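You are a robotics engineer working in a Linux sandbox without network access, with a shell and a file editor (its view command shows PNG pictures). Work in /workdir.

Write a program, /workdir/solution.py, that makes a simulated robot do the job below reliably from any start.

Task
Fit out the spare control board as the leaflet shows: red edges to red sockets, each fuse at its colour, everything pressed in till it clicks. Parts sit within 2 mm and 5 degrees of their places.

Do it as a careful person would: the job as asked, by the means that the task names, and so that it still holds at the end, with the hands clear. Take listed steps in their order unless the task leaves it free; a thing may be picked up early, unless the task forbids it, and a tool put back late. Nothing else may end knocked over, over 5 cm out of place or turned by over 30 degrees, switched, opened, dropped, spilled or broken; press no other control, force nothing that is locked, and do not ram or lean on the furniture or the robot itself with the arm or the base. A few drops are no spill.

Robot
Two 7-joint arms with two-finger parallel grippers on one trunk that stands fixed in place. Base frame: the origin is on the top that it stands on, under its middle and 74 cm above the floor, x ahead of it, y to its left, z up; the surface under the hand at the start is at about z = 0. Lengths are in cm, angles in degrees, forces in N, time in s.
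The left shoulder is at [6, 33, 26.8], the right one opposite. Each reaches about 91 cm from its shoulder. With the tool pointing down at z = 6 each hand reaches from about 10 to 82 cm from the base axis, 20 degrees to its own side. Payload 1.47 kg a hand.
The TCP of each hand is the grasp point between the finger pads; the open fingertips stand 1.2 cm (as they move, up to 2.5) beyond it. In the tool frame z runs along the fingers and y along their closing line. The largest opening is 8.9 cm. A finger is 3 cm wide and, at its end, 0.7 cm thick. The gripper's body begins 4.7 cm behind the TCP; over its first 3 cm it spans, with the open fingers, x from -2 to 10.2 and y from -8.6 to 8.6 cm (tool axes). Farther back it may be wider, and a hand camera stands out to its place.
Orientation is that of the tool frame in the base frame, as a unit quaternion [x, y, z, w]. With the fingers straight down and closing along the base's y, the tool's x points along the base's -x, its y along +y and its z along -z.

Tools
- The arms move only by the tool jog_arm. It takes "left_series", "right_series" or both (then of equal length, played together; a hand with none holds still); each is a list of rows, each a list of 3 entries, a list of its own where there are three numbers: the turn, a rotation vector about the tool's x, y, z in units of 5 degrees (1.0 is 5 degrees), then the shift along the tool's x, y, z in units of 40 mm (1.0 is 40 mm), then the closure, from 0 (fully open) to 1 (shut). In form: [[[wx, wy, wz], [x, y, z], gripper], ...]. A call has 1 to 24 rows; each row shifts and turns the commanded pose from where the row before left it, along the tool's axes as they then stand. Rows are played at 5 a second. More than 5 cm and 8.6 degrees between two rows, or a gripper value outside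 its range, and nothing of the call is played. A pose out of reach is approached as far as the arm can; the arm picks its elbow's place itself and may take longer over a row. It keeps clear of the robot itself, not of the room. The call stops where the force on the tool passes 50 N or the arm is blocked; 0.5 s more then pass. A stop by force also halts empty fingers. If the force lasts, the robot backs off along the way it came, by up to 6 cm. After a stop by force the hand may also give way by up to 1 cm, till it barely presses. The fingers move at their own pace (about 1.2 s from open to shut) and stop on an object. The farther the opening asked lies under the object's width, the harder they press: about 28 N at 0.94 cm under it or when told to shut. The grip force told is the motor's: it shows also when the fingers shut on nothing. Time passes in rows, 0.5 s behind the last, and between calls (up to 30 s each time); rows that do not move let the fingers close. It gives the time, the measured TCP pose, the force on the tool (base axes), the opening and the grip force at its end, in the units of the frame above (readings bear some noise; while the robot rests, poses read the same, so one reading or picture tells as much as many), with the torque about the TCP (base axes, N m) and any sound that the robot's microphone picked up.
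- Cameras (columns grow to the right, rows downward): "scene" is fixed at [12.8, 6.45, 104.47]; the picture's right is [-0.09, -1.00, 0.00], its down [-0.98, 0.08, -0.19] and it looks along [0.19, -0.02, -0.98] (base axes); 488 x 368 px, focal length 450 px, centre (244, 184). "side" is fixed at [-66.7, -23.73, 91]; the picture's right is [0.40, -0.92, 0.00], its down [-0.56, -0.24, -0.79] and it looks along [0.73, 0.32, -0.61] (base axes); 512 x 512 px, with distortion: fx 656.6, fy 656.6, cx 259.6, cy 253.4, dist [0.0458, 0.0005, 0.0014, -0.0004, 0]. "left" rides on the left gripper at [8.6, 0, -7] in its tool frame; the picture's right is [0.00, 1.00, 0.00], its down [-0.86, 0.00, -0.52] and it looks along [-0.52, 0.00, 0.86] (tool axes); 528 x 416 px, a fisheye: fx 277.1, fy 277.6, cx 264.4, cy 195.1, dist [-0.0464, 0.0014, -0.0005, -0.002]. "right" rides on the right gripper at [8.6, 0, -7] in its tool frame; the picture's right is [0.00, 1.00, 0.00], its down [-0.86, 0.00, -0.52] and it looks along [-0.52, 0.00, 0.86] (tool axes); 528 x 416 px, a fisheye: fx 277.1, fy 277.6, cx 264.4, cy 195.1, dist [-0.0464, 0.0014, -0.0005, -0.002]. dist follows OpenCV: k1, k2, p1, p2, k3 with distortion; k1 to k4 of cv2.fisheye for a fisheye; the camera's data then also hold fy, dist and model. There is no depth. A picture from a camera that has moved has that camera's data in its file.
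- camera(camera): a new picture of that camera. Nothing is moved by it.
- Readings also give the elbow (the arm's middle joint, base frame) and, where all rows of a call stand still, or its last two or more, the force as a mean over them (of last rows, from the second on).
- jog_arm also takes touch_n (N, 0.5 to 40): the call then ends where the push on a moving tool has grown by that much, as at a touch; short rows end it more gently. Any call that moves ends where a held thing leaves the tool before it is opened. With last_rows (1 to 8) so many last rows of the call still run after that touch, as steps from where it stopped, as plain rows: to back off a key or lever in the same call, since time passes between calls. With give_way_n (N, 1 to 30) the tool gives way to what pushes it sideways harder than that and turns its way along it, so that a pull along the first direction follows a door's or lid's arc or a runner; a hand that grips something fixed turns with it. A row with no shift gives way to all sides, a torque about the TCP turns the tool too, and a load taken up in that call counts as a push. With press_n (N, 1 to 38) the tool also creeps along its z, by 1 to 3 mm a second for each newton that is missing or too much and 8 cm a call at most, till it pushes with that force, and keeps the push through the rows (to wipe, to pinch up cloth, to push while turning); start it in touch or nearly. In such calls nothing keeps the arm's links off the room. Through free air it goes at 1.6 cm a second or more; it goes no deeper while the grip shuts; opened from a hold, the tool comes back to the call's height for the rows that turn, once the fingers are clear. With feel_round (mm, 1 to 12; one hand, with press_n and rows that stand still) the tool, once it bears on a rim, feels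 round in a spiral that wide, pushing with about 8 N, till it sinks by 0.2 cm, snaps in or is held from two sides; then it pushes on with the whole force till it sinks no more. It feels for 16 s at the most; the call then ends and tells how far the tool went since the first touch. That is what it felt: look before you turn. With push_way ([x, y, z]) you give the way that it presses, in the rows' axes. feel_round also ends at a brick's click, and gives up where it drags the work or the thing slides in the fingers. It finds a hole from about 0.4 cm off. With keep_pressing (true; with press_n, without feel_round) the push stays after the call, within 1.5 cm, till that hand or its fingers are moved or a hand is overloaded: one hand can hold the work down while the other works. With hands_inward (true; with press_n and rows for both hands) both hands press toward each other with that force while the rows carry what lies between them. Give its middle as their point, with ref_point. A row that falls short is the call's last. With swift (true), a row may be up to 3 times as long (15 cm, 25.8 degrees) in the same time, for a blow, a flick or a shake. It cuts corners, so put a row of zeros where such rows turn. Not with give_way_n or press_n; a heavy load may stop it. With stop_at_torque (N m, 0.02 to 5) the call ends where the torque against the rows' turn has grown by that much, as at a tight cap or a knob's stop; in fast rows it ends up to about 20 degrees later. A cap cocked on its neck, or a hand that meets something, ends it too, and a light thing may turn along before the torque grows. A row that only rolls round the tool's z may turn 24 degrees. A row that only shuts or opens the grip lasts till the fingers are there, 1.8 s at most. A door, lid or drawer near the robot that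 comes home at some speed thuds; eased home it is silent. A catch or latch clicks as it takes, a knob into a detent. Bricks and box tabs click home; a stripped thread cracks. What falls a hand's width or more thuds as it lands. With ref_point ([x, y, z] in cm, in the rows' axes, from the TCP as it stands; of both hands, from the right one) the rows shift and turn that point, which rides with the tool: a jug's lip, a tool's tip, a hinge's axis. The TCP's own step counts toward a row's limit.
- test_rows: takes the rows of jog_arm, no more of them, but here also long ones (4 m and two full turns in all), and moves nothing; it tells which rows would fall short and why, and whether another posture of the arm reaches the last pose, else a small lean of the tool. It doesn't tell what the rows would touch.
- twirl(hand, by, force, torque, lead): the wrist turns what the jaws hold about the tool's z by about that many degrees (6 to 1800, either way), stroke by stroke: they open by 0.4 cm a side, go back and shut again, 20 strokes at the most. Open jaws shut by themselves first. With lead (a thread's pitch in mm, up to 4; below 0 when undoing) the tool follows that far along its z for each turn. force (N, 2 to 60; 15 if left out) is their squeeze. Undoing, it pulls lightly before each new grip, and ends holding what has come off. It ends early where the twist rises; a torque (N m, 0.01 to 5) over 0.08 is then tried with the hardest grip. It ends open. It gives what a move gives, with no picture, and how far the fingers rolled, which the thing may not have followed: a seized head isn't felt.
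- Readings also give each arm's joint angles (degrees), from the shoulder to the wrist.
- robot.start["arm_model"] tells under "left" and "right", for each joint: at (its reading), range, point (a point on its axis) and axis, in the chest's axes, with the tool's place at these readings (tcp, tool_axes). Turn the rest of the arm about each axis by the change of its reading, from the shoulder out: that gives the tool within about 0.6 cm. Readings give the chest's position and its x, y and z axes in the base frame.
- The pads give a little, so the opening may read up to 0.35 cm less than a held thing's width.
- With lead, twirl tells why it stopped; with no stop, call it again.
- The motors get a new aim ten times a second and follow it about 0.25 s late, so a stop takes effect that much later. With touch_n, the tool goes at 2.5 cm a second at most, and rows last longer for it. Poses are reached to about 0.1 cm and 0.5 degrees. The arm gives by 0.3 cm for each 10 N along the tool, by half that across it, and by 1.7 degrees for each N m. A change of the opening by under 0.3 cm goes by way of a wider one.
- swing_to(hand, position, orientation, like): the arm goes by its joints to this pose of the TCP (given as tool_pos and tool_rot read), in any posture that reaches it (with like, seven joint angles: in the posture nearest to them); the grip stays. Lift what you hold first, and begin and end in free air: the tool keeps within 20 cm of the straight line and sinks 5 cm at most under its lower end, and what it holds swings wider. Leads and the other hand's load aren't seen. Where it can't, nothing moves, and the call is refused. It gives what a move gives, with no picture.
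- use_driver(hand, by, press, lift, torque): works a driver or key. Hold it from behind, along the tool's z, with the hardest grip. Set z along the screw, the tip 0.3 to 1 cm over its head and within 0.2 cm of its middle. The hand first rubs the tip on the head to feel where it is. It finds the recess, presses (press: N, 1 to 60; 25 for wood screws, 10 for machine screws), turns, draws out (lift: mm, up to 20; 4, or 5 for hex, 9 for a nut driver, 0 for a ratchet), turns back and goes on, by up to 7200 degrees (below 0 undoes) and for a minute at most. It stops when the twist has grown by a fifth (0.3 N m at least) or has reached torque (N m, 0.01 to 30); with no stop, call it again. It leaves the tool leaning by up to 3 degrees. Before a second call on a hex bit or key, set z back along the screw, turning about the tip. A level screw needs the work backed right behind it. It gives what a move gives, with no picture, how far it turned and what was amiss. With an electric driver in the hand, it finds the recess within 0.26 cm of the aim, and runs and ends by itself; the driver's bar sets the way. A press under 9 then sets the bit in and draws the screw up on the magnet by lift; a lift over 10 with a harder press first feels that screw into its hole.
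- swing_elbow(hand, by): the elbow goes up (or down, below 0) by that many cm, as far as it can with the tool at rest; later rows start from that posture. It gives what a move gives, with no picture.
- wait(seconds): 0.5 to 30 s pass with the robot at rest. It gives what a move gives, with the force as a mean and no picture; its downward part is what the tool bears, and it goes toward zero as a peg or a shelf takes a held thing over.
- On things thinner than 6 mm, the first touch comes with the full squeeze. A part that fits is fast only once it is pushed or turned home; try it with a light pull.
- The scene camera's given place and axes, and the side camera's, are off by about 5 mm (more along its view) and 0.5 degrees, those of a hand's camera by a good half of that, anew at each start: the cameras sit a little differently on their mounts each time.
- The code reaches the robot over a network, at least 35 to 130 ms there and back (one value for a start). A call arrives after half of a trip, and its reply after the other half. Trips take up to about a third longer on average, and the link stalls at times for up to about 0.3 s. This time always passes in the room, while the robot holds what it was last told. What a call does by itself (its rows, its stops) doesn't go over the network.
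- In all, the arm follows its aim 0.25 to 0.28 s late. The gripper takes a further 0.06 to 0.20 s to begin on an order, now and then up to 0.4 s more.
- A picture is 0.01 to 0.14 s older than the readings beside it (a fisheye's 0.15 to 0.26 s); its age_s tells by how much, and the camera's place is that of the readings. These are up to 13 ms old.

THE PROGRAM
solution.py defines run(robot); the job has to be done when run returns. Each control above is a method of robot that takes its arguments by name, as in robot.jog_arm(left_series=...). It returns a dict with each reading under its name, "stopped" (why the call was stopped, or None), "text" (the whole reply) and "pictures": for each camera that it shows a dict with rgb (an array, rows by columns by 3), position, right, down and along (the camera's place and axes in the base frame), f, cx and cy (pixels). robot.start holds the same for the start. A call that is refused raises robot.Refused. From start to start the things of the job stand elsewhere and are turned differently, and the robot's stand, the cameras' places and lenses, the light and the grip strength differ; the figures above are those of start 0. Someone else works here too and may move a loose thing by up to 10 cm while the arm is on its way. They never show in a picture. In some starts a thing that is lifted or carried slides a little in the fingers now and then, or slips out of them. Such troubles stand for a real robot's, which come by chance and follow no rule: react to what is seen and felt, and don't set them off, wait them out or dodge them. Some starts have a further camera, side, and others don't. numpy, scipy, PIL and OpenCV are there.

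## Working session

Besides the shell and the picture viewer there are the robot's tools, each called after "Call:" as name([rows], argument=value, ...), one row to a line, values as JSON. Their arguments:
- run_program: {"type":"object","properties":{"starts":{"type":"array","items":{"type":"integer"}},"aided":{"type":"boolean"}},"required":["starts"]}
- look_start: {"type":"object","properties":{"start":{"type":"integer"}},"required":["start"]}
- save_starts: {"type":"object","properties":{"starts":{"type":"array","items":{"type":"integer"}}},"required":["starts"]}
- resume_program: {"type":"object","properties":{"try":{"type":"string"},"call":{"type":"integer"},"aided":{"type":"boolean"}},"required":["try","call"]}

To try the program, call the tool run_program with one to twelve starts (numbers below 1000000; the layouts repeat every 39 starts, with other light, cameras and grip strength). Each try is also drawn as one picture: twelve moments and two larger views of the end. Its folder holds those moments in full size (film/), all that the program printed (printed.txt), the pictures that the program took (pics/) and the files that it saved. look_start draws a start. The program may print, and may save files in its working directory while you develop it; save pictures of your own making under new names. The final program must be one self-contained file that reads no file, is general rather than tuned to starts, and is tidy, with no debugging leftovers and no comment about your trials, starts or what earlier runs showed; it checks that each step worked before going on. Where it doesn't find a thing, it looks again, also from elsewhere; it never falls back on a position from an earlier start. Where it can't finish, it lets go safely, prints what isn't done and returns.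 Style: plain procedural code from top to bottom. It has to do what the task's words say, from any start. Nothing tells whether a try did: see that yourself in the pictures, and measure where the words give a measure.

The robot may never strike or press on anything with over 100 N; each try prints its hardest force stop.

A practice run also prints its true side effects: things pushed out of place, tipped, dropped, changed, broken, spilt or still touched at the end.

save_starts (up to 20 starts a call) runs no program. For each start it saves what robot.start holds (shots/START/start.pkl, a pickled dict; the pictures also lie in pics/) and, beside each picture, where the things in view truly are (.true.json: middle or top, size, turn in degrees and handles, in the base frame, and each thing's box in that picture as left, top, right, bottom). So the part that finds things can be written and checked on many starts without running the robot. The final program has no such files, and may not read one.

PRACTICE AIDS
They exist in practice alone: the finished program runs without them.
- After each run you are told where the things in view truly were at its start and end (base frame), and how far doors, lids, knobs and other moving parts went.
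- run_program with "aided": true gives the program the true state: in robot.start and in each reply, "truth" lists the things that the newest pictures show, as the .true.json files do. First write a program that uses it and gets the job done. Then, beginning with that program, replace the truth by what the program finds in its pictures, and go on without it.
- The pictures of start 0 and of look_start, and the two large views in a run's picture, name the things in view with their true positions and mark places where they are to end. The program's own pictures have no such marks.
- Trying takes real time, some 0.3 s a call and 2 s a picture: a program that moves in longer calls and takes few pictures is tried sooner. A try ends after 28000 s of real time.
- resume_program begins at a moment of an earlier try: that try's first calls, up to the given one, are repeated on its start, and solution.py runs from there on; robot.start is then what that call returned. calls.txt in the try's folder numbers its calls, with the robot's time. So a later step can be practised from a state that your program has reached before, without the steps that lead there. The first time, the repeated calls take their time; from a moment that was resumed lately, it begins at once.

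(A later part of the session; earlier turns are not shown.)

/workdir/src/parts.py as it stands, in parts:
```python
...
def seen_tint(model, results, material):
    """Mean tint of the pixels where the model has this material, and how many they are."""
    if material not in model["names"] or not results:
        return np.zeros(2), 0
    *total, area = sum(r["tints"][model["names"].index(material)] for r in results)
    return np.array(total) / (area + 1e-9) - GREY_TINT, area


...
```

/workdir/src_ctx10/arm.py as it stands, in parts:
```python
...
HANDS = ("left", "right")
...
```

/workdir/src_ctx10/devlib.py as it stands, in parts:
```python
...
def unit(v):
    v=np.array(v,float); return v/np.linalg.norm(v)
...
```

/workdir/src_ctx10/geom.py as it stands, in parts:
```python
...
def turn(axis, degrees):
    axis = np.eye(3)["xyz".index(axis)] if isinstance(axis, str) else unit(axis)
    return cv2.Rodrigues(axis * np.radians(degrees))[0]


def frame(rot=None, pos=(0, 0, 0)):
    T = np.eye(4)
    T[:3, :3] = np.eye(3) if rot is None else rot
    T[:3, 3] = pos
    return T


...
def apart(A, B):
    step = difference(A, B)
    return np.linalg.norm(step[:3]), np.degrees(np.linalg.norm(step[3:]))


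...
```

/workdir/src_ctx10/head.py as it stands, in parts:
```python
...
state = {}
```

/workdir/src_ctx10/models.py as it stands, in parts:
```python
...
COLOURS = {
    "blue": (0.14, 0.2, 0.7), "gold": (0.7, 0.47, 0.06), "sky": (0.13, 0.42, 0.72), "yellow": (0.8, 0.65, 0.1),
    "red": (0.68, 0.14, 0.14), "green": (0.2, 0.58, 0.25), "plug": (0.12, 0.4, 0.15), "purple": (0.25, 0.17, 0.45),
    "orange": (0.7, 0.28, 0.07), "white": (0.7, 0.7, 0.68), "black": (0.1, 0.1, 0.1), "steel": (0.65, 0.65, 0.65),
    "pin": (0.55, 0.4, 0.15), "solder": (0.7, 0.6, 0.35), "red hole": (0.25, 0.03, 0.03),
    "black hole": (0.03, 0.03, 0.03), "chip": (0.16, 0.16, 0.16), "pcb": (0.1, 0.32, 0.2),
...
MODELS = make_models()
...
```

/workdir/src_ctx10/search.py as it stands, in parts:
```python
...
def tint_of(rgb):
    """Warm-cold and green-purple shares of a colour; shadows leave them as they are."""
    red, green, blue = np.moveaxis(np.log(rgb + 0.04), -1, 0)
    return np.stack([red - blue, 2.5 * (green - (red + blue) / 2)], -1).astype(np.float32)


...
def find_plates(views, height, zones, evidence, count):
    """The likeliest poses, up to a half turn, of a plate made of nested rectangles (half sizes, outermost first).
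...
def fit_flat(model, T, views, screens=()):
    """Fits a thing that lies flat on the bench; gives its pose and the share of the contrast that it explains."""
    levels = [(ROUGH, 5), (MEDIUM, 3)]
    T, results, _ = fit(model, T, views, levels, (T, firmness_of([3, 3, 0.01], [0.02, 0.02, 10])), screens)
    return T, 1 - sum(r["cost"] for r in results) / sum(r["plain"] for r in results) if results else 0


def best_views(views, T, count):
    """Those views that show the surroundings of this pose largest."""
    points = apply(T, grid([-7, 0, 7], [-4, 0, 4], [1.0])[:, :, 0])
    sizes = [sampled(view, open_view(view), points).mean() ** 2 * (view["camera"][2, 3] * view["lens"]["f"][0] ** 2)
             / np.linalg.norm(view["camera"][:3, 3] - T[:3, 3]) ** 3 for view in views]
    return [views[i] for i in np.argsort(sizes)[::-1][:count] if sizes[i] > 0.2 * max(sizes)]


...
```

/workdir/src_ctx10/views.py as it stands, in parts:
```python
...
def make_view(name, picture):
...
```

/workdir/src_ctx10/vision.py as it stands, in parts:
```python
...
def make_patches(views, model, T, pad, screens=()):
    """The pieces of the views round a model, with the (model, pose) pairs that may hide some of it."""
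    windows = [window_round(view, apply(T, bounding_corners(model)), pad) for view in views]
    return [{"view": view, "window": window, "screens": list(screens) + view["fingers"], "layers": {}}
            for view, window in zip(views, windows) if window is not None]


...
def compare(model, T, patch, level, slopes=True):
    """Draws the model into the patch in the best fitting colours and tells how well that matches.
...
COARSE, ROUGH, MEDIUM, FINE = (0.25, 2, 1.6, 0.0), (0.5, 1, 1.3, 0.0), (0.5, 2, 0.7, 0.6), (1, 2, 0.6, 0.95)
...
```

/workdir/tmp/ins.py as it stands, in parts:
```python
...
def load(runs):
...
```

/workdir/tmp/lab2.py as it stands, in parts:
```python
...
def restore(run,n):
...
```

```bash
cd /workdir && cat > tmp/c5.py <<'E'
exec(open('/workdir/tmp/lab2.py').read())
np.set_printoptions(precision=2)
C=pickle.load(open('/workdir/tmp/cal.pkl','rb'))
M=MODELS['board']
def chroma(c): return c-c.min(-1,keepdims=True)
MC=dict(M,colours=chroma(M['colours']))
import PIL.Image
for run,close,B0,Bend,Mend,ns in C[int(sys.argv[1])::2]:
    vs=[restore(run,n) for n in (1,2)]
    state['mount']={h:np.eye(4) for h in HANDS}
    s=int(run.split('start')[1])
    if not os.path.exists(f'/workdir/shots/{s}'): continue
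    st=pickle.load(open(f'/workdir/shots/{s}/start.pkl','rb')); state['readings']=dict(st)
    vs=[make_view(k,p) for k,p in st['pictures'].items()]+vs
    (T, score), = find_plates(vs, 1.3, [(11.5, 8), (10, 6.6), (8.2, 5.2)], board_evidence, 1)
    b=best_views(vs,T,2)
    if apart(T,Bend)[1]>90: T=T@frame(turn('z',180))
    o=[fit_flat(M,T@frame(turn('z',y)),b) for y in (0,180)]
    c=[fit_flat(MC,T@frame(turn('z',y)),[dict(v,rgb=chroma(v['rgb'])) for v in b]) for y in (0,180)]
    print(run,'%.2f'%score,[v['name'] for v in b],'old %.2f %.2f err %.2f'%(o[0][1],o[1][1],apart(o[0][0],Bend)[0]),'| chroma %.2f %.2f err %.2f'%(c[0][1],c[1][1],apart(c[0][0],Bend)[0]),flush=True)
E
(python tmp/c5.py 0 > tmp/o0.txt 2>&1 &  python tmp/c5.py 1 > tmp/o1.txt 2>&1; wait); cat tmp/o0.txt tmp/o1.txt | cut -c1-130
```

```text
031_start5 0.87 ['left', 'right'] old 0.84 0.78 err 0.23 | chroma 0.90 0.85 err 0.25
031_start25 0.65 ['right', 'right'] old 0.41 0.37 err 0.05 | chroma 0.89 0.85 err 0.07
031_start22 0.84 ['left', 'right'] old 0.77 0.71 err 0.14 | chroma 0.87 0.82 err 0.14
031_start12 0.77 ['right', 'left'] old 0.79 0.71 err 0.07 | chroma 0.89 0.82 err 0.04
030_start38 0.76 ['right', 'left'] old 0.62 0.50 err 0.24 | chroma 0.92 0.89 err 0.27
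029_start8 0.80 ['right', 'left'] old 0.62 0.54 err 0.24 | chroma 0.85 0.81 err 0.16
029_start32 0.75 ['right', 'left'] old 0.72 0.68 err 0.16 | chroma 0.89 0.86 err 0.21
029_start29 0.78 ['left', 'left'] old 0.49 0.29 err 0.09 | chroma 0.90 0.85 err 0.09
029_start20 0.77 ['right', 'right'] old 0.58 0.44 err 0.46 | chroma 0.90 0.81 err 0.42
028_start9 0.76 ['right', 'right'] old 0.38 0.23 err 0.08 | chroma 0.91 0.84 err 0.11
028_start3 0.80 ['right', 'side'] old 0.73 0.66 err 0.61 | chroma 0.91 0.87 err 0.59
028_start18 0.75 ['right', 'right'] old 0.38 0.23 err 0.52 | chroma 0.90 0.83 err 0.54
028_start13 0.85 ['right', 'left'] old 0.79 0.73 err 0.20 | chroma 0.77 0.71 err 0.15
027_start35 0.84 ['right', 'left'] old 0.76 0.71 err 0.32 | chroma 0.85 0.80 err 0.26
027_start26 0.83 ['right', 'right'] old 0.71 0.63 err 0.36 | chroma 0.85 0.79 err 0.40
027_start10 0.70 ['right', 'right'] old 0.17 0.02 err 0.38 | chroma 0.90 0.82 err 0.38
031_start34 0.88 ['left', 'right'] old 0.79 0.70 err 0.22 | chroma 0.84 0.77 err 0.30
031_start23 0.78 ['right', 'left'] old 0.63 0.57 err 0.31 | chroma 0.84 0.79 err 0.46
031_start17 0.87 ['side', 'right'] old 0.67 0.58 err 0.50 | chroma 0.79 0.76 err 0.44
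031_start1 0.80 ['right', 'left'] old 0.73 0.69 err 0.38 | chroma 0.82 0.78 err 0.51
030_start33 0.85 ['right', 'left'] old 0.68 0.55 err 0.10 | chroma 0.90 0.86 err 0.14
029_start6 0.87 ['right', 'side'] old 0.74 0.68 err 0.49 | chroma 0.79 0.72 err 0.36
029_start31 0.74 ['left', 'right'] old 0.63 0.50 err 0.43 | chroma 0.89 0.84 err 0.45
029_start27 0.88 ['right', 'right'] old 0.81 0.74 err 0.73 | chroma 0.87 0.79 err 0.84
029_start15 0.83 ['right', 'left'] old 0.77 0.67 err 0.22 | chroma 0.91 0.84 err 0.09
028_start4 0.86 ['left', 'right'] old 0.84 0.79 err 0.15 | chroma 0.85 0.81 err 0.05
028_start24 0.76 ['left', 'right'] old 0.69 0.62 err 0.05 | chroma 0.89 0.84 err 0.05
028_start16 0.71 ['right', 'left'] old 0.55 0.43 err 0.10 | chroma 0.90 0.86 err 0.06
027_start37 0.76 ['right', 'left'] old 0.57 0.48 err 0.49 | chroma 0.88 0.83 err 0.55
027_start30 0.73 ['right', 'left'] old 0.41 0.30 err 0.23 | chroma 0.89 0.84 err 0.13
027_start21 0.81 ['left', 'right'] old 0.71 0.64 err 0.29 | chroma 0.81 0.76 err 0.31
027_start0 0.89 ['left', 'right'] old 0.86 0.78 err 0.20 | chroma 0.90 0.83 err 0.16
```

```bash
cd /workdir && cat src/parts.py src/grasp.py
```

```text
# ---------------------------------------------------------------- finding and recognising the parts

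KEY_COLOURS = {"axis driver": "blue", "extruder driver": "gold", "red fuse": "red", "blue fuse": "sky",
               "yellow fuse": "yellow", "terminal block": "green", "radio module": "red", "host module": "purple",
               "fan bridge": "orange"}
HUES = sorted(set(KEY_COLOURS.values()))
CELL = 0.4
LEAFLET_PANEL = make_model([("paper", -21.3, 21.3, -0.3, 33, -0.6, 0.1)])


def radius_of(kind):
    return np.linalg.norm(np.subtract(*MODELS[kind]["bounds"])) / 2


def centre_of(part):
    return apply(part["pose"], middle_of(MODELS[part["kind"]]))


def scenery(without=()):
    """(model, pose) of the board, the holders and the parts that are known and not in a hand."""
    things = [thing for thing in state["holders"] + state["parts"] if not any(thing is other for other in without)]
    return [(MODELS["board"], state["board"])] + [(MODELS[thing["kind"]], thing["pose"]) for thing in things]


def study(view):
    """Marks in the view what neither the bench nor a known thing explains: in all, then by hue.

    Also notes which pixels can be judged, and how the view would look without the strange things.
    """
    height, width = view["usable"].shape
    albedo, depth = np.tile(np.float32(TABLE_COLOUR), (height, width, 1)), np.full((height, width), FAR)
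    large = np.zeros((height, width), np.uint8)
    for model, T in scenery():
        window = window_round(view, apply(T, bounding_corners(model)), 12)
        if window is not None:
            area = np.s_[window[1]:window[3], window[0]:window[2]]
            reach, number = cast(model, T, view, window, 1)[:2]
            nearer = reach < depth[area]
            large[area] |= nearer & (model is MODELS["fan bridge"] or model is MODELS["host module"])
            depth[area][nearer] = reach[nearer]
            albedo[area][nearer] = model["colours"][model["material"][number[nearer]]]
    on_thing = (depth < FAR)[..., None]
    vivid = 1.22 * tint_of(albedo) + on_thing * GREY_TINT
    dull = np.where(on_thing, GREY_TINT, 0.95 * BENCH_TINT)
    kernel = cv2.getStructuringElement(cv2.MORPH_ELLIPSE, (2 * int(2.5 + 25 / view["camera"][2, 3]) + 1,) * 2)
    excess = np.zeros((height, width), np.float32)
    for angle in np.arange(12) * np.pi / 6:
        way = np.float32([np.cos(angle), np.sin(angle)])
        excess = np.maximum(excess, view["tint"] @ way - cv2.dilate(np.maximum(vivid @ way, dull @ way), kernel))
    allowed = 0.12 + 0.15 * (np.linalg.norm(vivid - dull, axis=-1) > 0.3)
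    strange = np.clip((excess - allowed) / 0.15, 0, 1).astype(np.float32)
    strange *= 1 - cv2.dilate(large, np.ones((3, 3), np.uint8))
    colour = view["tint"] - GREY_TINT
    strength = np.linalg.norm(colour, axis=-1) + 1e-6
    layers = [strange]
    for hue in HUES:
        match = colour @ np.float32(unit(tint_of(np.array(COLOURS[hue])))) / strength
        layers.append(strange * np.clip((match - 0.88) / 0.07, 0, 1) * np.clip((strength - 0.3) / 0.3, 0, 1))
    panel = cast(LEAFLET_PANEL, state["leaflet"] @ PANEL, view, (0, 0, width, height), 0.5)[1] >= 0
    panel = cv2.resize(cv2.dilate(panel.astype(np.uint8), np.ones((3, 3), np.uint8)), (width, height))
    view["strange"], view["judged"] = np.dstack(layers), open_view(view) * (1 - panel)
    plain = (1 - strange) * view["judged"] + 1e-4
    light, dark = (cv2.blur(image.sum(2) * plain, (81, 81)) for image in (view["rgb"], albedo))
    shade = np.clip(view["rgb"].sum(2) / albedo.sum(2) * dark / light, 0.6, 1.15)
    view["ground"] = albedo * (light / dark * (shade + strange * (1 - shade)))[..., None]


def support_height(points):
    """Height of the bench, a holder's plate or the board under these points."""
    height = np.zeros(points.shape[:-1])
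    plates = [(holder["pose"], (8.5, 5.5), PLATE_TOP) for holder in state["holders"]]
    for T, half, top in plates + [(state["board"], (10, 6.6), PLATE_TOP), (state["board"], (8.2, 5.2), PCB_TOP)]:
        height[(np.abs(apply(inverse(T), points)[..., :2]) < half).all(-1)] = top
    return height


def clear_map():
    """Starts a new map of the bench, in the board's axes, of the things that are not yet recognised."""
    points = apply(state["board"], grid(np.arange(-56, 54, CELL), np.arange(-35, 39, CELL), [0.0])[:, :, 0])
    local = apply(inverse(state["leaflet"]), points)
    inside = ((np.abs(local[..., 0]) > 24) | (local[..., 1] < -10)) & (points[..., 0] > -6)
    for centre in [np.zeros(3)] + [state["arms"][hand]["points"][0] for hand in HANDS]:
        inside &= np.linalg.norm((points - centre)[..., :2], axis=-1) > 6.6
    points[..., 2] = support_height(points) + 0.7
    state["map"] = {"points": points, "inside": inside, "weight": np.zeros(inside.shape),
                    "layers": np.zeros(inside.shape + (1 + len(HUES),), np.float32)}


def update_map(views):
    chart = state["map"]
    total, weights = 0, 0
    for view in views:
        study(view)
        toward = view["camera"][:3, 3] - chart["points"]
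        distance = np.linalg.norm(toward, axis=-1)
        steepness = toward[..., 2] / distance
        weight = sampled(view, view["judged"], chart["points"]) * steepness ** 3 * (30 / distance) ** 2
        weight *= chart["inside"] * (steepness > 0.42)
        seen = np.dstack([sampled(view, layer, chart["points"]) for layer in cv2.split(view["strange"])])
        total, weights = total + seen * weight[..., None], weights + weight
    kept = np.where(weights > 0, 0.4 * np.minimum(chart["weight"], 1.0), chart["weight"])
    chart["layers"] = np.float32((total + chart["layers"] * kept[..., None]) / (weights + kept + 1e-9)[..., None])
    chart["weight"] = weights + kept


def map_peaks(layer, sigma, least):
    """Points (n, 3) and heights of the layer's peaks, after smoothing by sigma (cm); highest first."""
    smooth = blur(np.ascontiguousarray(layer), sigma / CELL)
    size = 2 * int(1 + 1.5 * sigma / CELL) + 1
    peaks = (smooth >= cv2.dilate(smooth, np.ones((size, size), np.uint8))) & (smooth > least)
    order = np.argsort(-smooth[peaks])
    return state["map"]["points"][peaks][order], smooth[peaks][order]


def hue_layer(layers, kind):
    return layers[..., 1 + HUES.index(KEY_COLOURS[kind])]


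def strange_middle(views, kind, near):
    """The point near this one round which all the views show most of something of this kind."""
    size = radius_of(kind)
    step = size / 6
    steps = np.arange(-12, 13) * step
    points = grid(near[0] + steps, near[1] + steps, np.arange(0, 5.5, step))
    flat, filled = points.reshape(len(steps), -1, 3), 1.0
    for view in views:
        unlike = np.clip(np.abs(view["rgb"] - view["ground"]).sum(2) / view["ground"].sum(2) * 4 - 0.5, 0, 1)
        image = 0.7 * np.maximum(view["strange"][..., 0], unlike) + 0.3 * hue_layer(view["strange"], kind)
        image = np.where(view["judged"] > 0, image, 0.3)
        filled = np.minimum(filled, sampled(view, image, flat))
    filled = gaussian_filter(filled.reshape(points.shape[:3]), 2.8, mode="constant")
    filled *= np.exp(-((points - near)[..., :2] ** 2).sum(-1) / (2 * (1.3 * size) ** 2))
    return points.reshape(-1, 3)[filled.argmax()]


def tilting(way, onto):
    """The shortest turn that takes one direction onto another."""
    axis = np.cross(way, onto)
    angle = np.degrees(np.arctan2(np.linalg.norm(axis), np.dot(way, onto)))
    return turn(axis if np.linalg.norm(axis) > 1e-6 else "y", angle)


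def trial_turns():
    """Orientations that cover all the ways a part may lie, up to a half turn about its own upright."""
    ups = [(0, 0, 1), (0, 0, -1), (1, 0, 0), (0, 1, 0), (1, 0, 1),
           (0, 1, 1), (1, 0, -1), (0, 1, -1), (1, 1, 0), (1, -1, 0)]
    return [turn("z", yaw) @ tilting(unit(up), UP) for up in ups for yaw in range(0, 360 if any(up[:2]) else 180, 36)]


def share_of(results):
    """How much of the contrast, where the model lies, the model explains."""
    return sum(r["gain"] for r in results) / (sum(r["contrast"] for r in results) + 1e-9)


def seen_tint(model, results, material):
    """Mean tint of the pixels where the model has this material, and how many they are."""
    if material not in model["names"] or not results:
        return np.zeros(2), 0
    *total, area = sum(r["tints"][model["names"].index(material)] for r in results)
    return np.array(total) / (area + 1e-9) - GREY_TINT, area


def hue_agreement(kind, results):
    """From 0 to 1, how well the part shows its key colour; near 0.5 where little of that is in view."""
    seen, area = seen_tint(MODELS[kind], results, KEY_COLOURS[kind])
    expected = tint_of(np.array(COLOURS[KEY_COLOURS[kind]]))
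    along = seen @ unit(expected)
    agreement = (along - np.linalg.norm(seen - along * unit(expected))) / (0.25 * np.linalg.norm(expected))
    doubt = 0.1 * sum(r["tints"][:, 2].sum() for r in results) + 1
    return (np.clip(agreement, 0, 1) * area + doubt / 2) / (area + doubt)


def redness(kind, results):
    """From 0 to 1, how red the part is where its red edge should be."""
    seen, area = seen_tint(MODELS[kind], results, "red")
    return (np.clip(seen @ unit(tint_of(np.array(COLOURS["red"]))), 0, 1) * area + 4) / (area + 10)


def total_cost(kind, T, patches, level):
    model = MODELS[kind]
    results = [compare(model, T, patch, level, False) for patch in patches]
    if not all(results):
        return np.inf
    corners = apply(T, model["centres"][:, None] + (2 * SIGNS - 1) * model["halves"][:, None])
    sunk = 2 * max(0, (support_height(corners) - corners[..., 2]).max() - 0.3)
    odd = 0.3 * (1 - hue_agreement(kind, results)) + 0.6 * (level in (MEDIUM, FINE)) * (1 - redness(kind, results))
    return sum(r["cost"] for r in results) * (1 + sunk + odd)


HALF_TURN = frame(turn("z", 180))


def recognise(views, near, kind):
    """The pose in which a part of this kind best fits the strange thing near this point."""
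    model, middle, reach = MODELS[kind], strange_middle(views, kind, near), 0.9 * radius_of(kind)
    room = make_model([("black", *[-reach, reach] * 3)])
    patches = make_patches(views, room, frame(None, middle), 4, scenery())
    for patch in patches:
        left, top, right, bottom = patch["window"]
        patch["ground"] = patch["view"]["ground"][top:bottom, left:right]
    first = COARSE if reach > 2.5 else ROUGH
    trials = [frame(rot, middle - rot @ middle_of(model)) for rot in trial_turns()]
    stages = (first, 0, 45), (first, 2, 16), (first, 5, 6), (ROUGH, 3, 3), (MEDIUM, 4, 3), (FINE, 4, 1)
    for level, rounds, keep in stages:
        if level == MEDIUM:
            trials += [T @ HALF_TURN for T in trials]
        trials = [refine(model, T, patches, [(level, rounds)])[0] for T in trials]
        costs = [total_cost(kind, T, patches, level) for T in trials]
        ranked, trials = [trials[i] for i in np.argsort(costs)], []
        trace("ranked", level, (ranked, np.sort(costs)))
        for T in ranked:
            if len(trials) < keep and all(apart(T, other)[1] > 10 for other in trials):
                trials.append(T)
    return trials[0]


def judge(kind, T, views, screens):
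    """How well a part in this pose explains the views; lead tells how much redder its red edge is than the other."""
    model = MODELS[kind]
    patches = make_patches(views, model, T, 8, screens)
    medium, own, turned = ([r for r in (compare(model, pose, patch, level, False) for patch in patches) if r]
                           for pose, level in ((T, MEDIUM), (T, FINE), (T @ HALF_TURN, FINE)))
    verdict = {"share": share_of(medium), "fine": share_of(own), "hue": hue_agreement(kind, own),
               "gain": sum(r["gain"] for r in medium), "lead": redness(kind, own) - redness(kind, turned)}
    alike = (verdict["share"] > 0.5 and verdict["fine"] > 0.2) or (verdict["fine"] > 0.45 and verdict["hue"] > 0.7)
    verdict["good"] = alike and verdict["lead"] > -0.1 and verdict["hue"] > 0.25
    return verdict
# ---------------------------------------------------------------- choosing grasps


def opening_for(width, tight=False):
    """How wide the fingers stand to pass something this wide; tight is for a part in its seat."""
    return width + min(0.45 if tight else 0.8, width)


def solids_near(things, point, reach, grow=0.0):
    """Axes, centres and half sizes of those solids of (model, pose) pairs that come this near the point."""
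    axes = np.concatenate([np.broadcast_to(T[:3, :3], (len(model["halves"]), 3, 3)) for model, T in things])
    centres = np.concatenate([apply(T, model["centres"]) for model, T in things])
    halves = np.concatenate([model["halves"] for model, _ in things]) + [grow, grow, 0]
    outside = np.abs(((point - centres)[:, None] @ axes)[:, 0]) - halves
    near = np.linalg.norm(np.maximum(outside, 0), axis=1) < reach
    return axes[near], centres[near], halves[near]


def separation(poses, model, solids):
    """Gaps (poses, solids) between a model in these poses and each solid; below 0 where they overlap."""
    axes, centres, halves = (np.float32(array) for array in solids)
    poses = np.float32(poses)
    own = axes.transpose(0, 2, 1) @ poses[:, None, :3, :3]
    offsets = (centres - poses[:, None, :3, 3]) @ poses[:, :3, :3]
    straight = np.broadcast_to(np.eye(3, dtype=np.float32), own.shape)
    crossed = np.cross(straight[:, :, :, None], own[:, :, None]).reshape(*own.shape[:2], 9, 3)
    lengths = np.linalg.norm(crossed, axis=-1, keepdims=True)
    ways = np.concatenate([straight, own, np.where(lengths > 0.01, crossed / (lengths + 1e-9), straight[:, :, :1])], 2)
    reach = (np.abs(ways @ own.swapaxes(2, 3)) * halves[:, None]).sum(-1, keepdims=True)
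    between = (ways * offsets[:, :, None]).sum(-1, keepdims=True)
    between = between - np.tensordot(ways, np.float32(model["centres"]), (3, 1))
    return (np.abs(between) - np.tensordot(np.abs(ways), np.float32(model["halves"]), (3, 1)) - reach).max(2).min(-1)


def risk_of(gaps):
    return (2 * np.exp(-np.maximum(gaps, 0) / 0.07) + 30 * np.maximum(-gaps, 0)).sum(-1)


def finger_sweep(width, at_seat=False):
    """The room that the fingers take as they shut on something this wide, or open from it.

    At the seat they open less, and must not straddle a neighbour that is as wide as the part.
    """
    tip, inner, outer = finger_tip(width), max(0, width / 2 - 0.35 * at_seat), opening_for(width, at_seat) / 2
    return make_model([("black", -half, half, side * inner, side * (outer + thick), tip - 4.5, tip - back)
                       for side in (-1, 1) for half, thick, back in ((1.5, 0.62, 0), (0.8, 1.3, 0.7))])


def grips_of(kind, pressing):
    for width, depth, bottom, top, firm_axes, other_axes in GRIPS[kind]:
        half = np.array([width, depth, top - bottom]) / 2
        for axis in map("xyz".index, firm_axes + ("" if pressing else other_axes)):
            yield {"centre": (bottom + top) / 2 * UP, "half": half, "axis": axis, "width": 2 * half[axis]}


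def grip_frames(grip, samples):
    """Tool frames in the part's frame for rows of (angle about the closing line, sideways shift, depth)."""
    closing, first, second = np.roll(np.eye(3), -grip["axis"], 0)
    angle = np.radians(samples[:, :1])
    along = np.cos(angle) * first + np.sin(angle) * second
    across = np.cross(closing, along)
    tools = np.tile(np.eye(4), (len(samples), 1, 1))
    tools[:, :3, 0], tools[:, :3, 1], tools[:, :3, 2] = across, closing, along
    tools[:, :3, 3] = grip["centre"] + across * samples[:, 1:2] + along * (samples[:, 2:3] - finger_tip(grip["width"]))
    return tools


def lean_of(tools):
    return np.degrees(np.arccos(np.clip(-tools[:, 2, 2], -1, 1)))


def hold_cost(grip, tools, pressing):
    """Low where the pads cover much of the grip's faces and, for pressing the part in, lie near its upright.

    A flat grip must not be pressed at a slant, or it pivots.
    Also gives the bite: how far the faces reach in between the pads.
    """
    half, axis = grip["half"], grip["axis"]
    steps = [np.linspace(-1, 1, int(np.clip(half[i] * 16, 3, 40))) if i != axis else [0] for i in range(3)]
    face = grip["centre"] + grid(*steps).reshape(-1, 3) * half
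    local = (face - tools[:, None, :3, 3]) @ tools[:, :3, :3]
    behind = finger_tip(grip["width"]) - local[..., 2]
    inside = np.minimum(1.5 - np.abs(local[..., 0]), np.minimum(behind, 2.6 - behind))
    bite = inside.max(1)
    weights = np.clip(inside / 0.15, 0, 1) + 1e-9
    weights /= weights.sum(1, keepdims=True)
    middle = weights @ face
    spread = np.sqrt((weights * ((face - middle[:, None]) ** 2).sum(-1)).sum(1))
    lever = np.linalg.norm(middle[:, :2], axis=1)
    cost = 1.5 * np.exp(-np.maximum(bite - 0.15, 0) / 0.12) + 80 * np.maximum(0.15 - bite, 0)
    cost += 0.2 / (np.maximum(bite, 0) + 0.3) + 0.1 / (spread + 0.05)
    if pressing:
        cost += np.minimum(0.6 * (lever / (spread + 0.3)) ** 2, 4) + 0.5 * max(0, half[axis] / half[1 - axis] - 1.5)
        cost += 1.5 * (half[2] < 0.25) * (bite < 0.6) * (lean_of(tools) / 28) ** 4
    return cost, bite


def lean_cost(tools):
    lean = lean_of(tools)
    return (lean / 60) ** 2 + (np.maximum(lean - 61, 0) / 3) ** 2 + 3 * tools[:, 2, 1] ** 2


def find_grasps(kind, places, zone=(-20, 20), pressing=False):
    """Grasps that fit the part in all these places, each a pose and the solids round it; best first.

    zone gives the heights, on the part, between which the fingers have to stay.
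    With pressing, the last place is the seat.
    """
    model, grasps, random = MODELS[kind], [], state["random"]
    for grip in grips_of(kind, pressing):
        axis, fingers = grip["axis"], finger_sweep(grip["width"])
        sweeps = [fingers] * (len(places) - 1) + [finger_sweep(grip["width"], pressing)]
        wider = (np.abs(model["centres"] - grip["centre"]) + model["halves"] - grip["half"])[:, axis] > 0.03
        centres = np.vstack([model["centres"][wider], (zone[0] - 20) * UP, (zone[1] + 20) * UP])
        halves = np.vstack([model["halves"][wider], np.full((2, 3), 20)])
        own = np.tile(np.eye(3), (len(centres), 1, 1)), centres, halves
        angles = np.arange(0, 360, 10.0)[:, None]
        tools = grip_frames(grip, angles * [1, 0, 0])
        angles = angles[np.max([lean_cost(pose @ tools) for pose, _ in places], 0) < 12]
        if not len(angles) or (axis == 2 and zone[1] < 20):
            continue
        best = angles * [1, 0, 0]
        for spread in (1, 0.5, 0.25, 0.12, 0.06, 0.03):
            samples = best[:, None] + random.normal(0, spread * np.array([12, 1.2, 0.8]), (len(best), 32, 3))
            samples[:, 0] = best
            samples[..., 0] = np.clip(samples[..., 0], angles - 5, angles + 5)
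            samples = samples.reshape(-1, 3)
            tools = grip_frames(grip, samples)
            costs, bites = hold_cost(grip, tools, pressing)
            costs += risk_of(separation(tools, fingers, own))
            for (pose, solids), sweep in zip(places, sweeps):
                costs += lean_cost(pose @ tools) + risk_of(separation(pose @ tools, sweep, solids))
            rows = np.arange(len(best)) * 32 + costs.reshape(-1, 32).argmin(1)
            best = samples[rows]
        grasps += [dict(grip, cost=costs[row], bite=bites[row], tool=tools[row] @ flip)
                   for row in rows for flip in (np.eye(4), HALF_TURN) if costs[row] < 12]
    return sorted(grasps, key=lambda grasp: grasp["cost"])[:72]
```

```bash
cd /workdir && cat src/plan.py
```

```text
# ---------------------------------------------------------------- planning a move: grasp, hand and where to

HOVER, MEETING_GAP, SHOVE = 5.5, 13, 4.0
# Spare room kept from the leaflet and the walls; it is given up bit by bit for a part that lies close to them.
WALL_MARGINS = (2.0, 0.5, -1.0)


def bounding_box(model, T):
    lo, hi = model["bounds"]
    return T @ frame(None, (lo + hi) / 2), (hi - lo) / 2


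def note_obstacles():
    """Lists, as boxes, all the low things that the arms must keep off."""
    things = scenery()
    if "map" in state:
        layers = state["map"]["layers"]
        for layer, half, height in ((layers[..., 0], 1.0, 2.2), (hue_layer(layers, "fan bridge"), 2.5, 4.0)):
            stray = make_model([block("grey", 0, 0, 2 * half, 2 * half, -0.7, height - 0.7)])
            things += [(stray, frame(None, point)) for point in map_peaks(layer, 0.6, 0.35)[0][:25]]
    state["low boxes"] = [bounding_box(model, T) for model, T in things]


def place_among(kind, pose, things, grow=0.0):
    """The pose, with the solids that stand round a part of this kind there."""
    middle = apply(pose, middle_of(MODELS[kind]))
    return pose, solids_near([BENCH] + things, middle, min(radius_of(kind), 3.5) + 4.5, grow)


def raised(tool, height):
    """The tool pose this much higher, along the steepest way that keeps the fingers beside what they grip."""
    return shifted(tool, height * unit(UP - tool[2, 1] * tool[:3, 1]))


def arm_options(hand, tools, width):
    """For each tool pose, what it costs the arm to come down to it, and its postures."""
    other = state["parking"][other_hand(hand)]
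    knuckles = [[0, side * (width / 2 + 1.5), -3.5, 2.0] for side in (-1, 1)]
    postures, costs = zip(*find_postures(hand, tools, knuckles, other, 0.4, 10))
    costs = np.array([0.35 * min(each, default=np.inf) for each in costs])
    good = np.flatnonzero(costs < np.inf)
    if len(good):
        above, reached = solve_postures(hand, [raised(tools[i], HOVER) for i in good], [postures[i][0] for i in good])
        gaps = clearances(hand, above, [[0, side * (width / 2 + 0.4), 0.8, 2.2] for side in (-1, 1)], other).min(1)
        costs[good] += np.where(reached & (gaps > -0.3), np.maximum(1 - gaps, 0), np.inf)
    return costs, postures


def with_hands(grasps, poses):
    """The better of the grasps, each with a hand, that an arm can make with the part in all these poses; best first."""
    moves = []
    for first in range(0, len(grasps), 24):
        if any(move["cost"] < grasps[first]["cost"] + 1.5 * len(poses) for move in moves):
            break
        for hand in HANDS:
            options = [dict(grasp, hand=hand, postures=[]) for grasp in grasps[first:first + 24]]
            for pose in poses:
                if options:
                    tools = [pose @ option["tool"] for option in options]
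                    costs, postures = arm_options(hand, tools, options[0]["width"])
                    options = [dict(option, cost=option["cost"] + cost, postures=option["postures"] + [found])
                               for option, cost, found in zip(options, costs, postures) if cost < np.inf]
            moves += options
    for move in moves:
        move["cost"] += 0.25 * (move["hand"] != state["active"])
        move["cost"] += state["random"].uniform(0, 0.01 + 0.5 * state["setbacks"])
    return sorted(moves, key=lambda move: move["cost"])


def seat_poses(kind, place):
    seat = state["board"] @ frame(None, place)
    return [seat, seat @ HALF_TURN] if kind in EITHER_WAY_ROUND else [seat]


def plan_fitting(part, place):
    """The best way to take the part straight to its seat, or None."""
    kind, others, moves = part["kind"], scenery([part]), []
    start = place_among(kind, part["pose"], others, 0.08)
    for seat in seat_poses(kind, place):
        grasps = find_grasps(kind, [start, place_among(kind, seat, others)], pressing=True)
        moves += [dict(move, goal=seat, fitting=True) for move in with_hands(grasps, [part["pose"], seat])]
    return min(moves, key=lambda move: move["cost"], default=None)


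def drawn_back(tool, distance):
    return tool @ frame(None, [0, 0, -distance])


def hands_apart(first, second):
    """Least gap between the bodies of two hands at these tool poses."""
    others = np.c_[apply(second, HAND_BALLS[:, :3]), HAND_BALLS[:, 3]]
    return ball_gap(apply(first, HAND_BALLS[:, :3])[None], HAND_BALLS[:, 3], others)[0]


def arms_apart(hand, joints, other):
    """Least gap between the two arms in these postures, but for that between their hands."""
    arm = state["arms"][hand]
    gaps = np.linalg.norm(arm_balls(hand, joints)[0][:, None] - arm_balls(other_hand(hand), other)[0], axis=-1)
    in_hand = arm["links"] == 6
    return (gaps - arm["radii"][:, None] - arm["radii"])[~(in_hand[:, None] & in_hand)].min()


def plan_meeting(give, take):
    """Where, low over the bench, both hands can hold the part: its cost, the part's pose and the arms' postures."""
    random, count = state["random"], 3000
    poses = np.tile(np.eye(4), (count, 1, 1))
    poses[:, :3, :3] = Rotation.from_quat(random.normal(size=(count, 4))).as_matrix()
    spots = random.uniform([-36, -22, 6], [36, 10, 20], (count, 3))
    poses[:, :3, 3] = apply(state["board"], spots)
    own = spots[:, 2] / 8 + 1.5 * (np.abs(spots[:, :2]) < (12, 9)).all(1)
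    costs = own.copy()
    for move in (give, take):
        along = poses[:, :3, :3] @ move["tool"][:3, 2]
        wrists = poses[:, :3, 3] - 20 * along
        reach = np.linalg.norm(wrists - state["arms"][move["hand"]]["points"][0], axis=1)
        costs += 1.5 * along[:, 2] + ((reach - 40) / 20) ** 2 + np.maximum(9 - wrists[:, 2], 0)
    chosen = np.argsort(costs)[:40]
    poses, own = poses[chosen], own[chosen]
    fingers = [[0, 0, 1.5, 3.5]]
    giving, taking = (find_postures(move["hand"], poses @ move["tool"], fingers, None, 1.5, 8) for move in (give, take))
    best = (np.inf, None, None)
    for pose, cost, (first, first_costs), (second, second_costs) in zip(poses, own, giving, taking):
        if len(first) and len(second):
            room = arms_apart(give["hand"], first[0], second[0])
            cost += 0.5 * (first_costs[0] + second_costs[0]) + np.maximum(8 - room, 0) / 2
            if room > 3 and cost < best[0]:
                before, reached = solve_postures(take["hand"], drawn_back(pose @ take["tool"], MEETING_GAP), second[0])
                margin = joint_margin(take["hand"], np.vstack([before, second[:1]])).min()
                if reached[0] and margin > 10 and clearances(take["hand"], before, fingers, first[0]).min() > 0:
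                    best = (cost, pose, (first[:1], before))
    return best


def plan_handing(part, place):
    """The best way to pick the part up with one hand and fit it with the other, or None."""
    kind, others, takers = part["kind"], scenery([part]), []
    if kind not in WAISTS:
        return None
    start = place_among(kind, part["pose"], others, 0.08)
    givers = with_hands(find_grasps(kind, [start], (-20, WAISTS[kind])), [part["pose"]])
    for seat in seat_poses(kind, place):
        grasps = find_grasps(kind, [place_among(kind, seat, others)], (WAISTS[kind] - 0.13, 20), True)
        found = with_hands(grasps[:10], [seat]) or with_hands(grasps, [seat])
        takers += [dict(move, goal=seat, fitting=True) for move in found]
    pairs = sorted(((give["cost"] + take["cost"], give, take) for give in givers for take in takers
                    if give["hand"] != take["hand"]), key=lambda pair: pair[0])
    moves = []
    for cost, give, take in pairs[:60]:
        room = hands_apart(give["tool"], take["tool"])
        if room > 1.5 and len(moves) < 3:
            more, meeting, postures = plan_meeting(give, take)
            moves.append(dict(give, cost=cost + 0.4 * more + max(0, 3 - room), taker=take,
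                              meeting=meeting, meeting_postures=postures))
    return min((move for move in moves if move["cost"] < np.inf), key=lambda move: move["cost"], default=None)


def resting_pose(kind, up):
    model, rot = MODELS[kind], tilting(np.array(up, float), UP)
    return frame(rot, -rot @ middle_of(model) * [1, 1, 0] - (bounding_corners(model) @ rot[2]).min() * UP)


def free_spots(part, count):
    """Frames on bare bench, turned at random, with room for the part and the fingers; and what each costs."""
    chart = state["map"]
    points = chart["points"][::3, ::3] * [1, 1, 0]
    bare = chart["inside"] & (chart["weight"] > 0.15) & (blur(chart["layers"][..., 0].copy(), 1) < 0.25)
    room = cv2.distanceTransform(np.pad(bare, 1).astype(np.uint8), cv2.DIST_L2, 5)[1:-1:3, 1:-1:3] * CELL
    room = np.minimum(room, box_distance(points, [bounding_box(model, T) for model, T in scenery([part])]))
    room -= radius_of(part["kind"])
    way = sum(np.linalg.norm(points - T[:3, 3], axis=-1) for T in (part["pose"], state["board"]))
    costs = np.maximum(5 - room, 0) / 3 + way / 80
    well_inside = (np.abs(apply(inverse(state["board"]), points)[..., :2] - [0, -4]) < (42, 22)).all(-1)
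    points, costs = points[well_inside], (costs + 20 * (room < 2.2))[well_inside]
    chosen = np.argsort(costs + state["random"].exponential(2.5, len(costs)))[:count]
    return np.array([frame(turn("z", 137.5 * i), points[k]) for i, k in enumerate(chosen)]), costs[chosen]


def best_at_spots(moves, poses):
    """For each of the part's poses, the cheapest of a few of these moves, its cost and its postures there."""
    few = [move for hand in HANDS for move in [move for move in moves if move["hand"] == hand][:2]]
    options = [arm_options(move["hand"], poses @ move["tool"], move["width"]) for move in few]
    table = np.array([move["cost"] + costs for move, (costs, _) in zip(few, options)])
    return table.min(0), [(few[k], options[k][1][i]) for i, k in enumerate(table.argmin(0))]


def next_moves(kind, rest, place, others):
    """The moves with which a part that rests like this could go on toward its seat, and what that costs besides."""
    fitting = []
    for seat in seat_poses(kind, place):
        fitting += with_hands(find_grasps(kind, [rest, place_among(kind, seat, others)], pressing=True), [seat])
    upright = place_among(kind, resting_pose(kind, UP), [])
    ways = [(fitting, 0), (with_hands(find_grasps(kind, [rest, upright])[:1], []), 6)]
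    if kind in WAISTS:
        ways.append((with_hands(find_grasps(kind, [rest], (-20, WAISTS[kind]))[:1], []), 4))
    ways = [(sorted(moves, key=lambda move: move["cost"]), extra) for moves, extra in ways if moves]
    return min(ways, key=lambda way: way[0][0]["cost"] + way[1], default=None)


def plan_setting_down(part, place):
    """The best way to lay the part on a free spot so that it is easier to fit from there, or None."""
    kind, others, moves = part["kind"], scenery([part]), []
    start = place_among(kind, part["pose"], others, 0.08)
    spots, spot_costs = free_spots(part, 48)
    flat, on_end = [(0, 1, 0), (0, -1, 0)], [(1, 0, 0), (-1, 0, 0)]
    for ups in ([flat] if kind in FUSES.values() else [[UP], flat + on_end, [-UP]]) + [[part["pose"][2, :3]]]:
        for up in ups:
            rest = place_among(kind, resting_pose(kind, up), [])
            first = with_hands(find_grasps(kind, [start, rest]), [part["pose"]])
            if first:
                second, extra = next_moves(kind, rest, place, others) or (first, 10)
                costs, chosen = best_at_spots(first, spots @ rest[0])
                costs = costs + spot_costs + best_at_spots(second, spots @ rest[0])[0] + extra
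                move, postures = chosen[costs.argmin()]
                if costs.min() < np.inf:
                    moves.append(dict(move, cost=costs.min(), goal=spots[costs.argmin()] @ rest[0], fitting=False,
                                      postures=move["postures"] + [postures]))
        if moves:
            break
    return min(moves, key=lambda move: move["cost"], default=None)


def elbow_room(points):
    """How far these points lie from the robot's stand, the walls and the low things."""
    stand = ball_gap(points[:, None], np.zeros(1), stand_balls())
    return np.min([stand, box_distance(points, state["walls"]), box_distance(points, state["low boxes"]) + 6], 0)


def trial_shoves(part, count):
    """Random tool poses with the shut fingertips beside the part, and for each the level way through its middle."""
    random, corners = state["random"], apply(part["pose"], bounding_corners(MODELS[part["kind"]]))
    bearings = random.uniform(0, 2 * np.pi, count)
    ways = np.c_[np.cos(bearings), np.sin(bearings), np.zeros(count)]
    ways *= random.uniform(0.8, radius_of(part["kind"]) + 2.5, (count, 1))
    heights = random.uniform(max(corners[:, 2].min(), 0.1), max(corners[:, 2].max() - 0.2, 0.3), count)
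    tools = np.tile(np.eye(4), (count, 1, 1))
    angles = random.uniform([0, -58, -12], [360, 58, 12], (count, 3))
    tools[:, :3, :3] = Rotation.from_euler("ZYX", angles, degrees=True).as_matrix() @ POINT_DOWN
    lowest = np.c_[np.clip(-8 * tools[:, 2, 0], -1.5, 1.5), np.zeros(count), np.full(count, finger_tip(0))]
    tips = centre_of(part) * [1, 1, 0] + np.outer(heights, UP) - ways
    tools[:, :3, 3] = tips - (tools[:, :3, :3] @ lowest[..., None])[..., 0]
    return tools, ways


def hand_room(tools):
    """Least gap of the hand's body, at each of these poses, from the robot's stand, the walls and the bench."""
    centres, radii = HAND_BALLS[:, :3] @ tools[:, :3, :3].transpose(0, 2, 1) + tools[:, None, :3, 3], HAND_BALLS[:, 3]
    nearest = np.minimum(box_distance(centres, state["walls"]) - state["wall margin"], centres[..., 2])
    return np.minimum((nearest - radii).min(1), ball_gap(centres, radii, stand_balls()) - 0.7)


def plan_shove(part):
    """A push with the shut fingertips toward the open, for a part that cannot be gripped where it lies; or None."""
    model, middle, fingers = MODELS[part["kind"]], centre_of(part), finger_sweep(0)
    own = solids_near([(model, part["pose"])], middle, 20)
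    others = solids_near([BENCH] + scenery([part]), middle, radius_of(part["kind"]) + SHOVE + 3)
    starts, ways = trial_shoves(part, 12000)
    free = np.flatnonzero((hand_room(starts) > 0.6) & (separation(starts, fingers, own).min(1) > 0.2))[:1200]
    starts, ways = starts[free], ways[free]
    shifts = SHOVE * ways / np.linalg.norm(ways, axis=1, keepdims=True)
    costs = lean_cost(starts) - np.minimum(elbow_room(middle + shifts), 14) / 2
    ends, pushed, depths = starts.copy(), np.tile(part["pose"], (len(starts), 1, 1)), np.zeros(len(starts))
    for share in np.linspace(0, 1, 12):
        ends[:, :3, 3] = starts[:, :3, 3] + share * (ways + shifts)
        pushed[:, :3, 3] = part["pose"][:3, 3] + 0.25 * UP + share * shifts
        depths = np.maximum(depths, -separation(ends, fingers, own).min(1))
        costs += risk_of(separation(ends, fingers, others)) / 6 + 0.4 * (separation(pushed, model, others).min(1) < 0)
    costs += 40 * np.maximum(0.2 - depths, 0) - 2 * np.minimum(depths, 1) + 20 * (hand_room(ends) < 0.6)
    chosen, moves = np.argsort(costs)[:400], []
    for hand in HANDS if len(chosen) else ():
        (first, postures), (second, _) = (arm_options(hand, tools[chosen], 0) for tools in (starts, ends))
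        moves += [{"hand": hand, "cost": cost, "start": starts[i], "end": ends[i], "postures": found}
                  for i, cost, found in zip(chosen, costs[chosen] + first + second, postures) if cost < 15]
    return min(moves, key=lambda move: move["cost"], default=None)


def best_move(part, place):
    best = None
    for planner, extra, good_enough in ((plan_fitting, 0, 4), (plan_handing, 1, 10), (plan_setting_down, 2, 0)):
        move = planner(part, place)
        if move is not None and (best is None or move["cost"] + extra < best["cost"]):
            best = dict(move, cost=move["cost"] + extra)
        if best is not None and best["cost"] < good_enough:
            break
    return best


def plan_move(part, place):
    """What to move next, and how: the part itself, or else a loose neighbour that is in its way."""
    note_obstacles()
    for margin in WALL_MARGINS:
        state["wall margin"] = margin
        best = best_move(part, place)
        if best is not None:
            break
    if best is None:
        state["wall margin"] = WALL_MARGINS[0]
    if best is None or (state["setbacks"] > 2 and state["random"].uniform() < 0.5):
        ends, reach = (centre_of(part), apply(state["board"], place)), radius_of(part["kind"]) + 1.5
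        for other in loose_parts():
            near = any(len(solids_near([(MODELS[other["kind"]], other["pose"])], end, reach)[0]) for end in ends)
            move = plan_setting_down(other, PLACES[other["kind"]]) if near and other is not part else None
            if move is not None:
                return other, move
    return part, best
```

```bash
cd /workdir && python - <<'E'
s=open('tmp/c5.py').read()
s=s[:s.index("    o=[fit_flat")]+'''    out=[]
    for y in (0,180):
        P,sh=fit_flat(MC,T@frame(turn('z',y)),[dict(v,rgb=chroma(v['rgb'])) for v in b])
        rs=[r for r in (compare(M,P,p,FINE,False) for p in make_patches(b,M,P,8)) if r]
        out+=[sh,seen_tint(M,rs,'red')[0]@unit(tint_of(np.array(COLOURS['red'])))]
    print(run[4:],'%.2f %.2f | %.2f %.2f'%tuple(out),end='   ',flush=True)
'''
open('tmp/c6.py','w').write(s)
E
(python tmp/c6.py 0 > tmp/o0.txt 2>&1 &  python tmp/c6.py 1 > tmp/o1.txt 2>&1; wait); cat tmp/o0.txt tmp/o1.txt | fold -w 160
```

```text
start5 0.90 1.00 | 0.85 -0.58   start25 0.89 0.45 | 0.85 -0.16   start22 0.87 1.01 | 0.82 -0.58   start12 0.89 1.06 | 0.82 -0.56   start38 0.92 0.67 | 0.89 -0.2
5   start8 0.85 0.82 | 0.81 -0.36   start32 0.89 0.57 | 0.86 -0.68   start29 0.90 0.77 | 0.85 -0.35   start20 0.90 1.29 | 0.81 -0.12   start9 0.91 1.02 | 0.84 -
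0.09   start3 0.91 0.62 | 0.87 -0.26   start18 0.90 1.02 | 0.83 -0.13   start13 0.77 0.47 | 0.71 -0.74   start35 0.85 0.86 | 0.80 -0.66   start26 0.85 0.90 | 0.
79 -0.56   start10 0.90 0.94 | 0.82 -0.04   start34 0.84 0.34 | 0.77 -0.70   start23 0.84 0.87 | 0.79 -0.59   start17 0.79 0.35 | 0.76 -0.42   start1 0.82 0.58 
| 0.78 -0.63   start33 0.90 0.80 | 0.86 -0.39   start6 0.79 1.26 | 0.72 -0.72   start31 0.89 1.17 | 0.84 -0.28   start27 0.87 1.08 | 0.79 -0.71   start15 0.91 1
.31 | 0.84 -0.45   start4 0.85 0.17 | 0.81 -0.93   start24 0.89 0.81 | 0.84 -0.38   start16 0.90 0.81 | 0.86 -0.39   start37 0.88 0.86 | 0.83 -0.24   start30 0.
89 0.75 | 0.84 -0.28   start21 0.81 0.84 | 0.76 -0.68   start0 0.90 0.80 | 0.83 -0.81   
```

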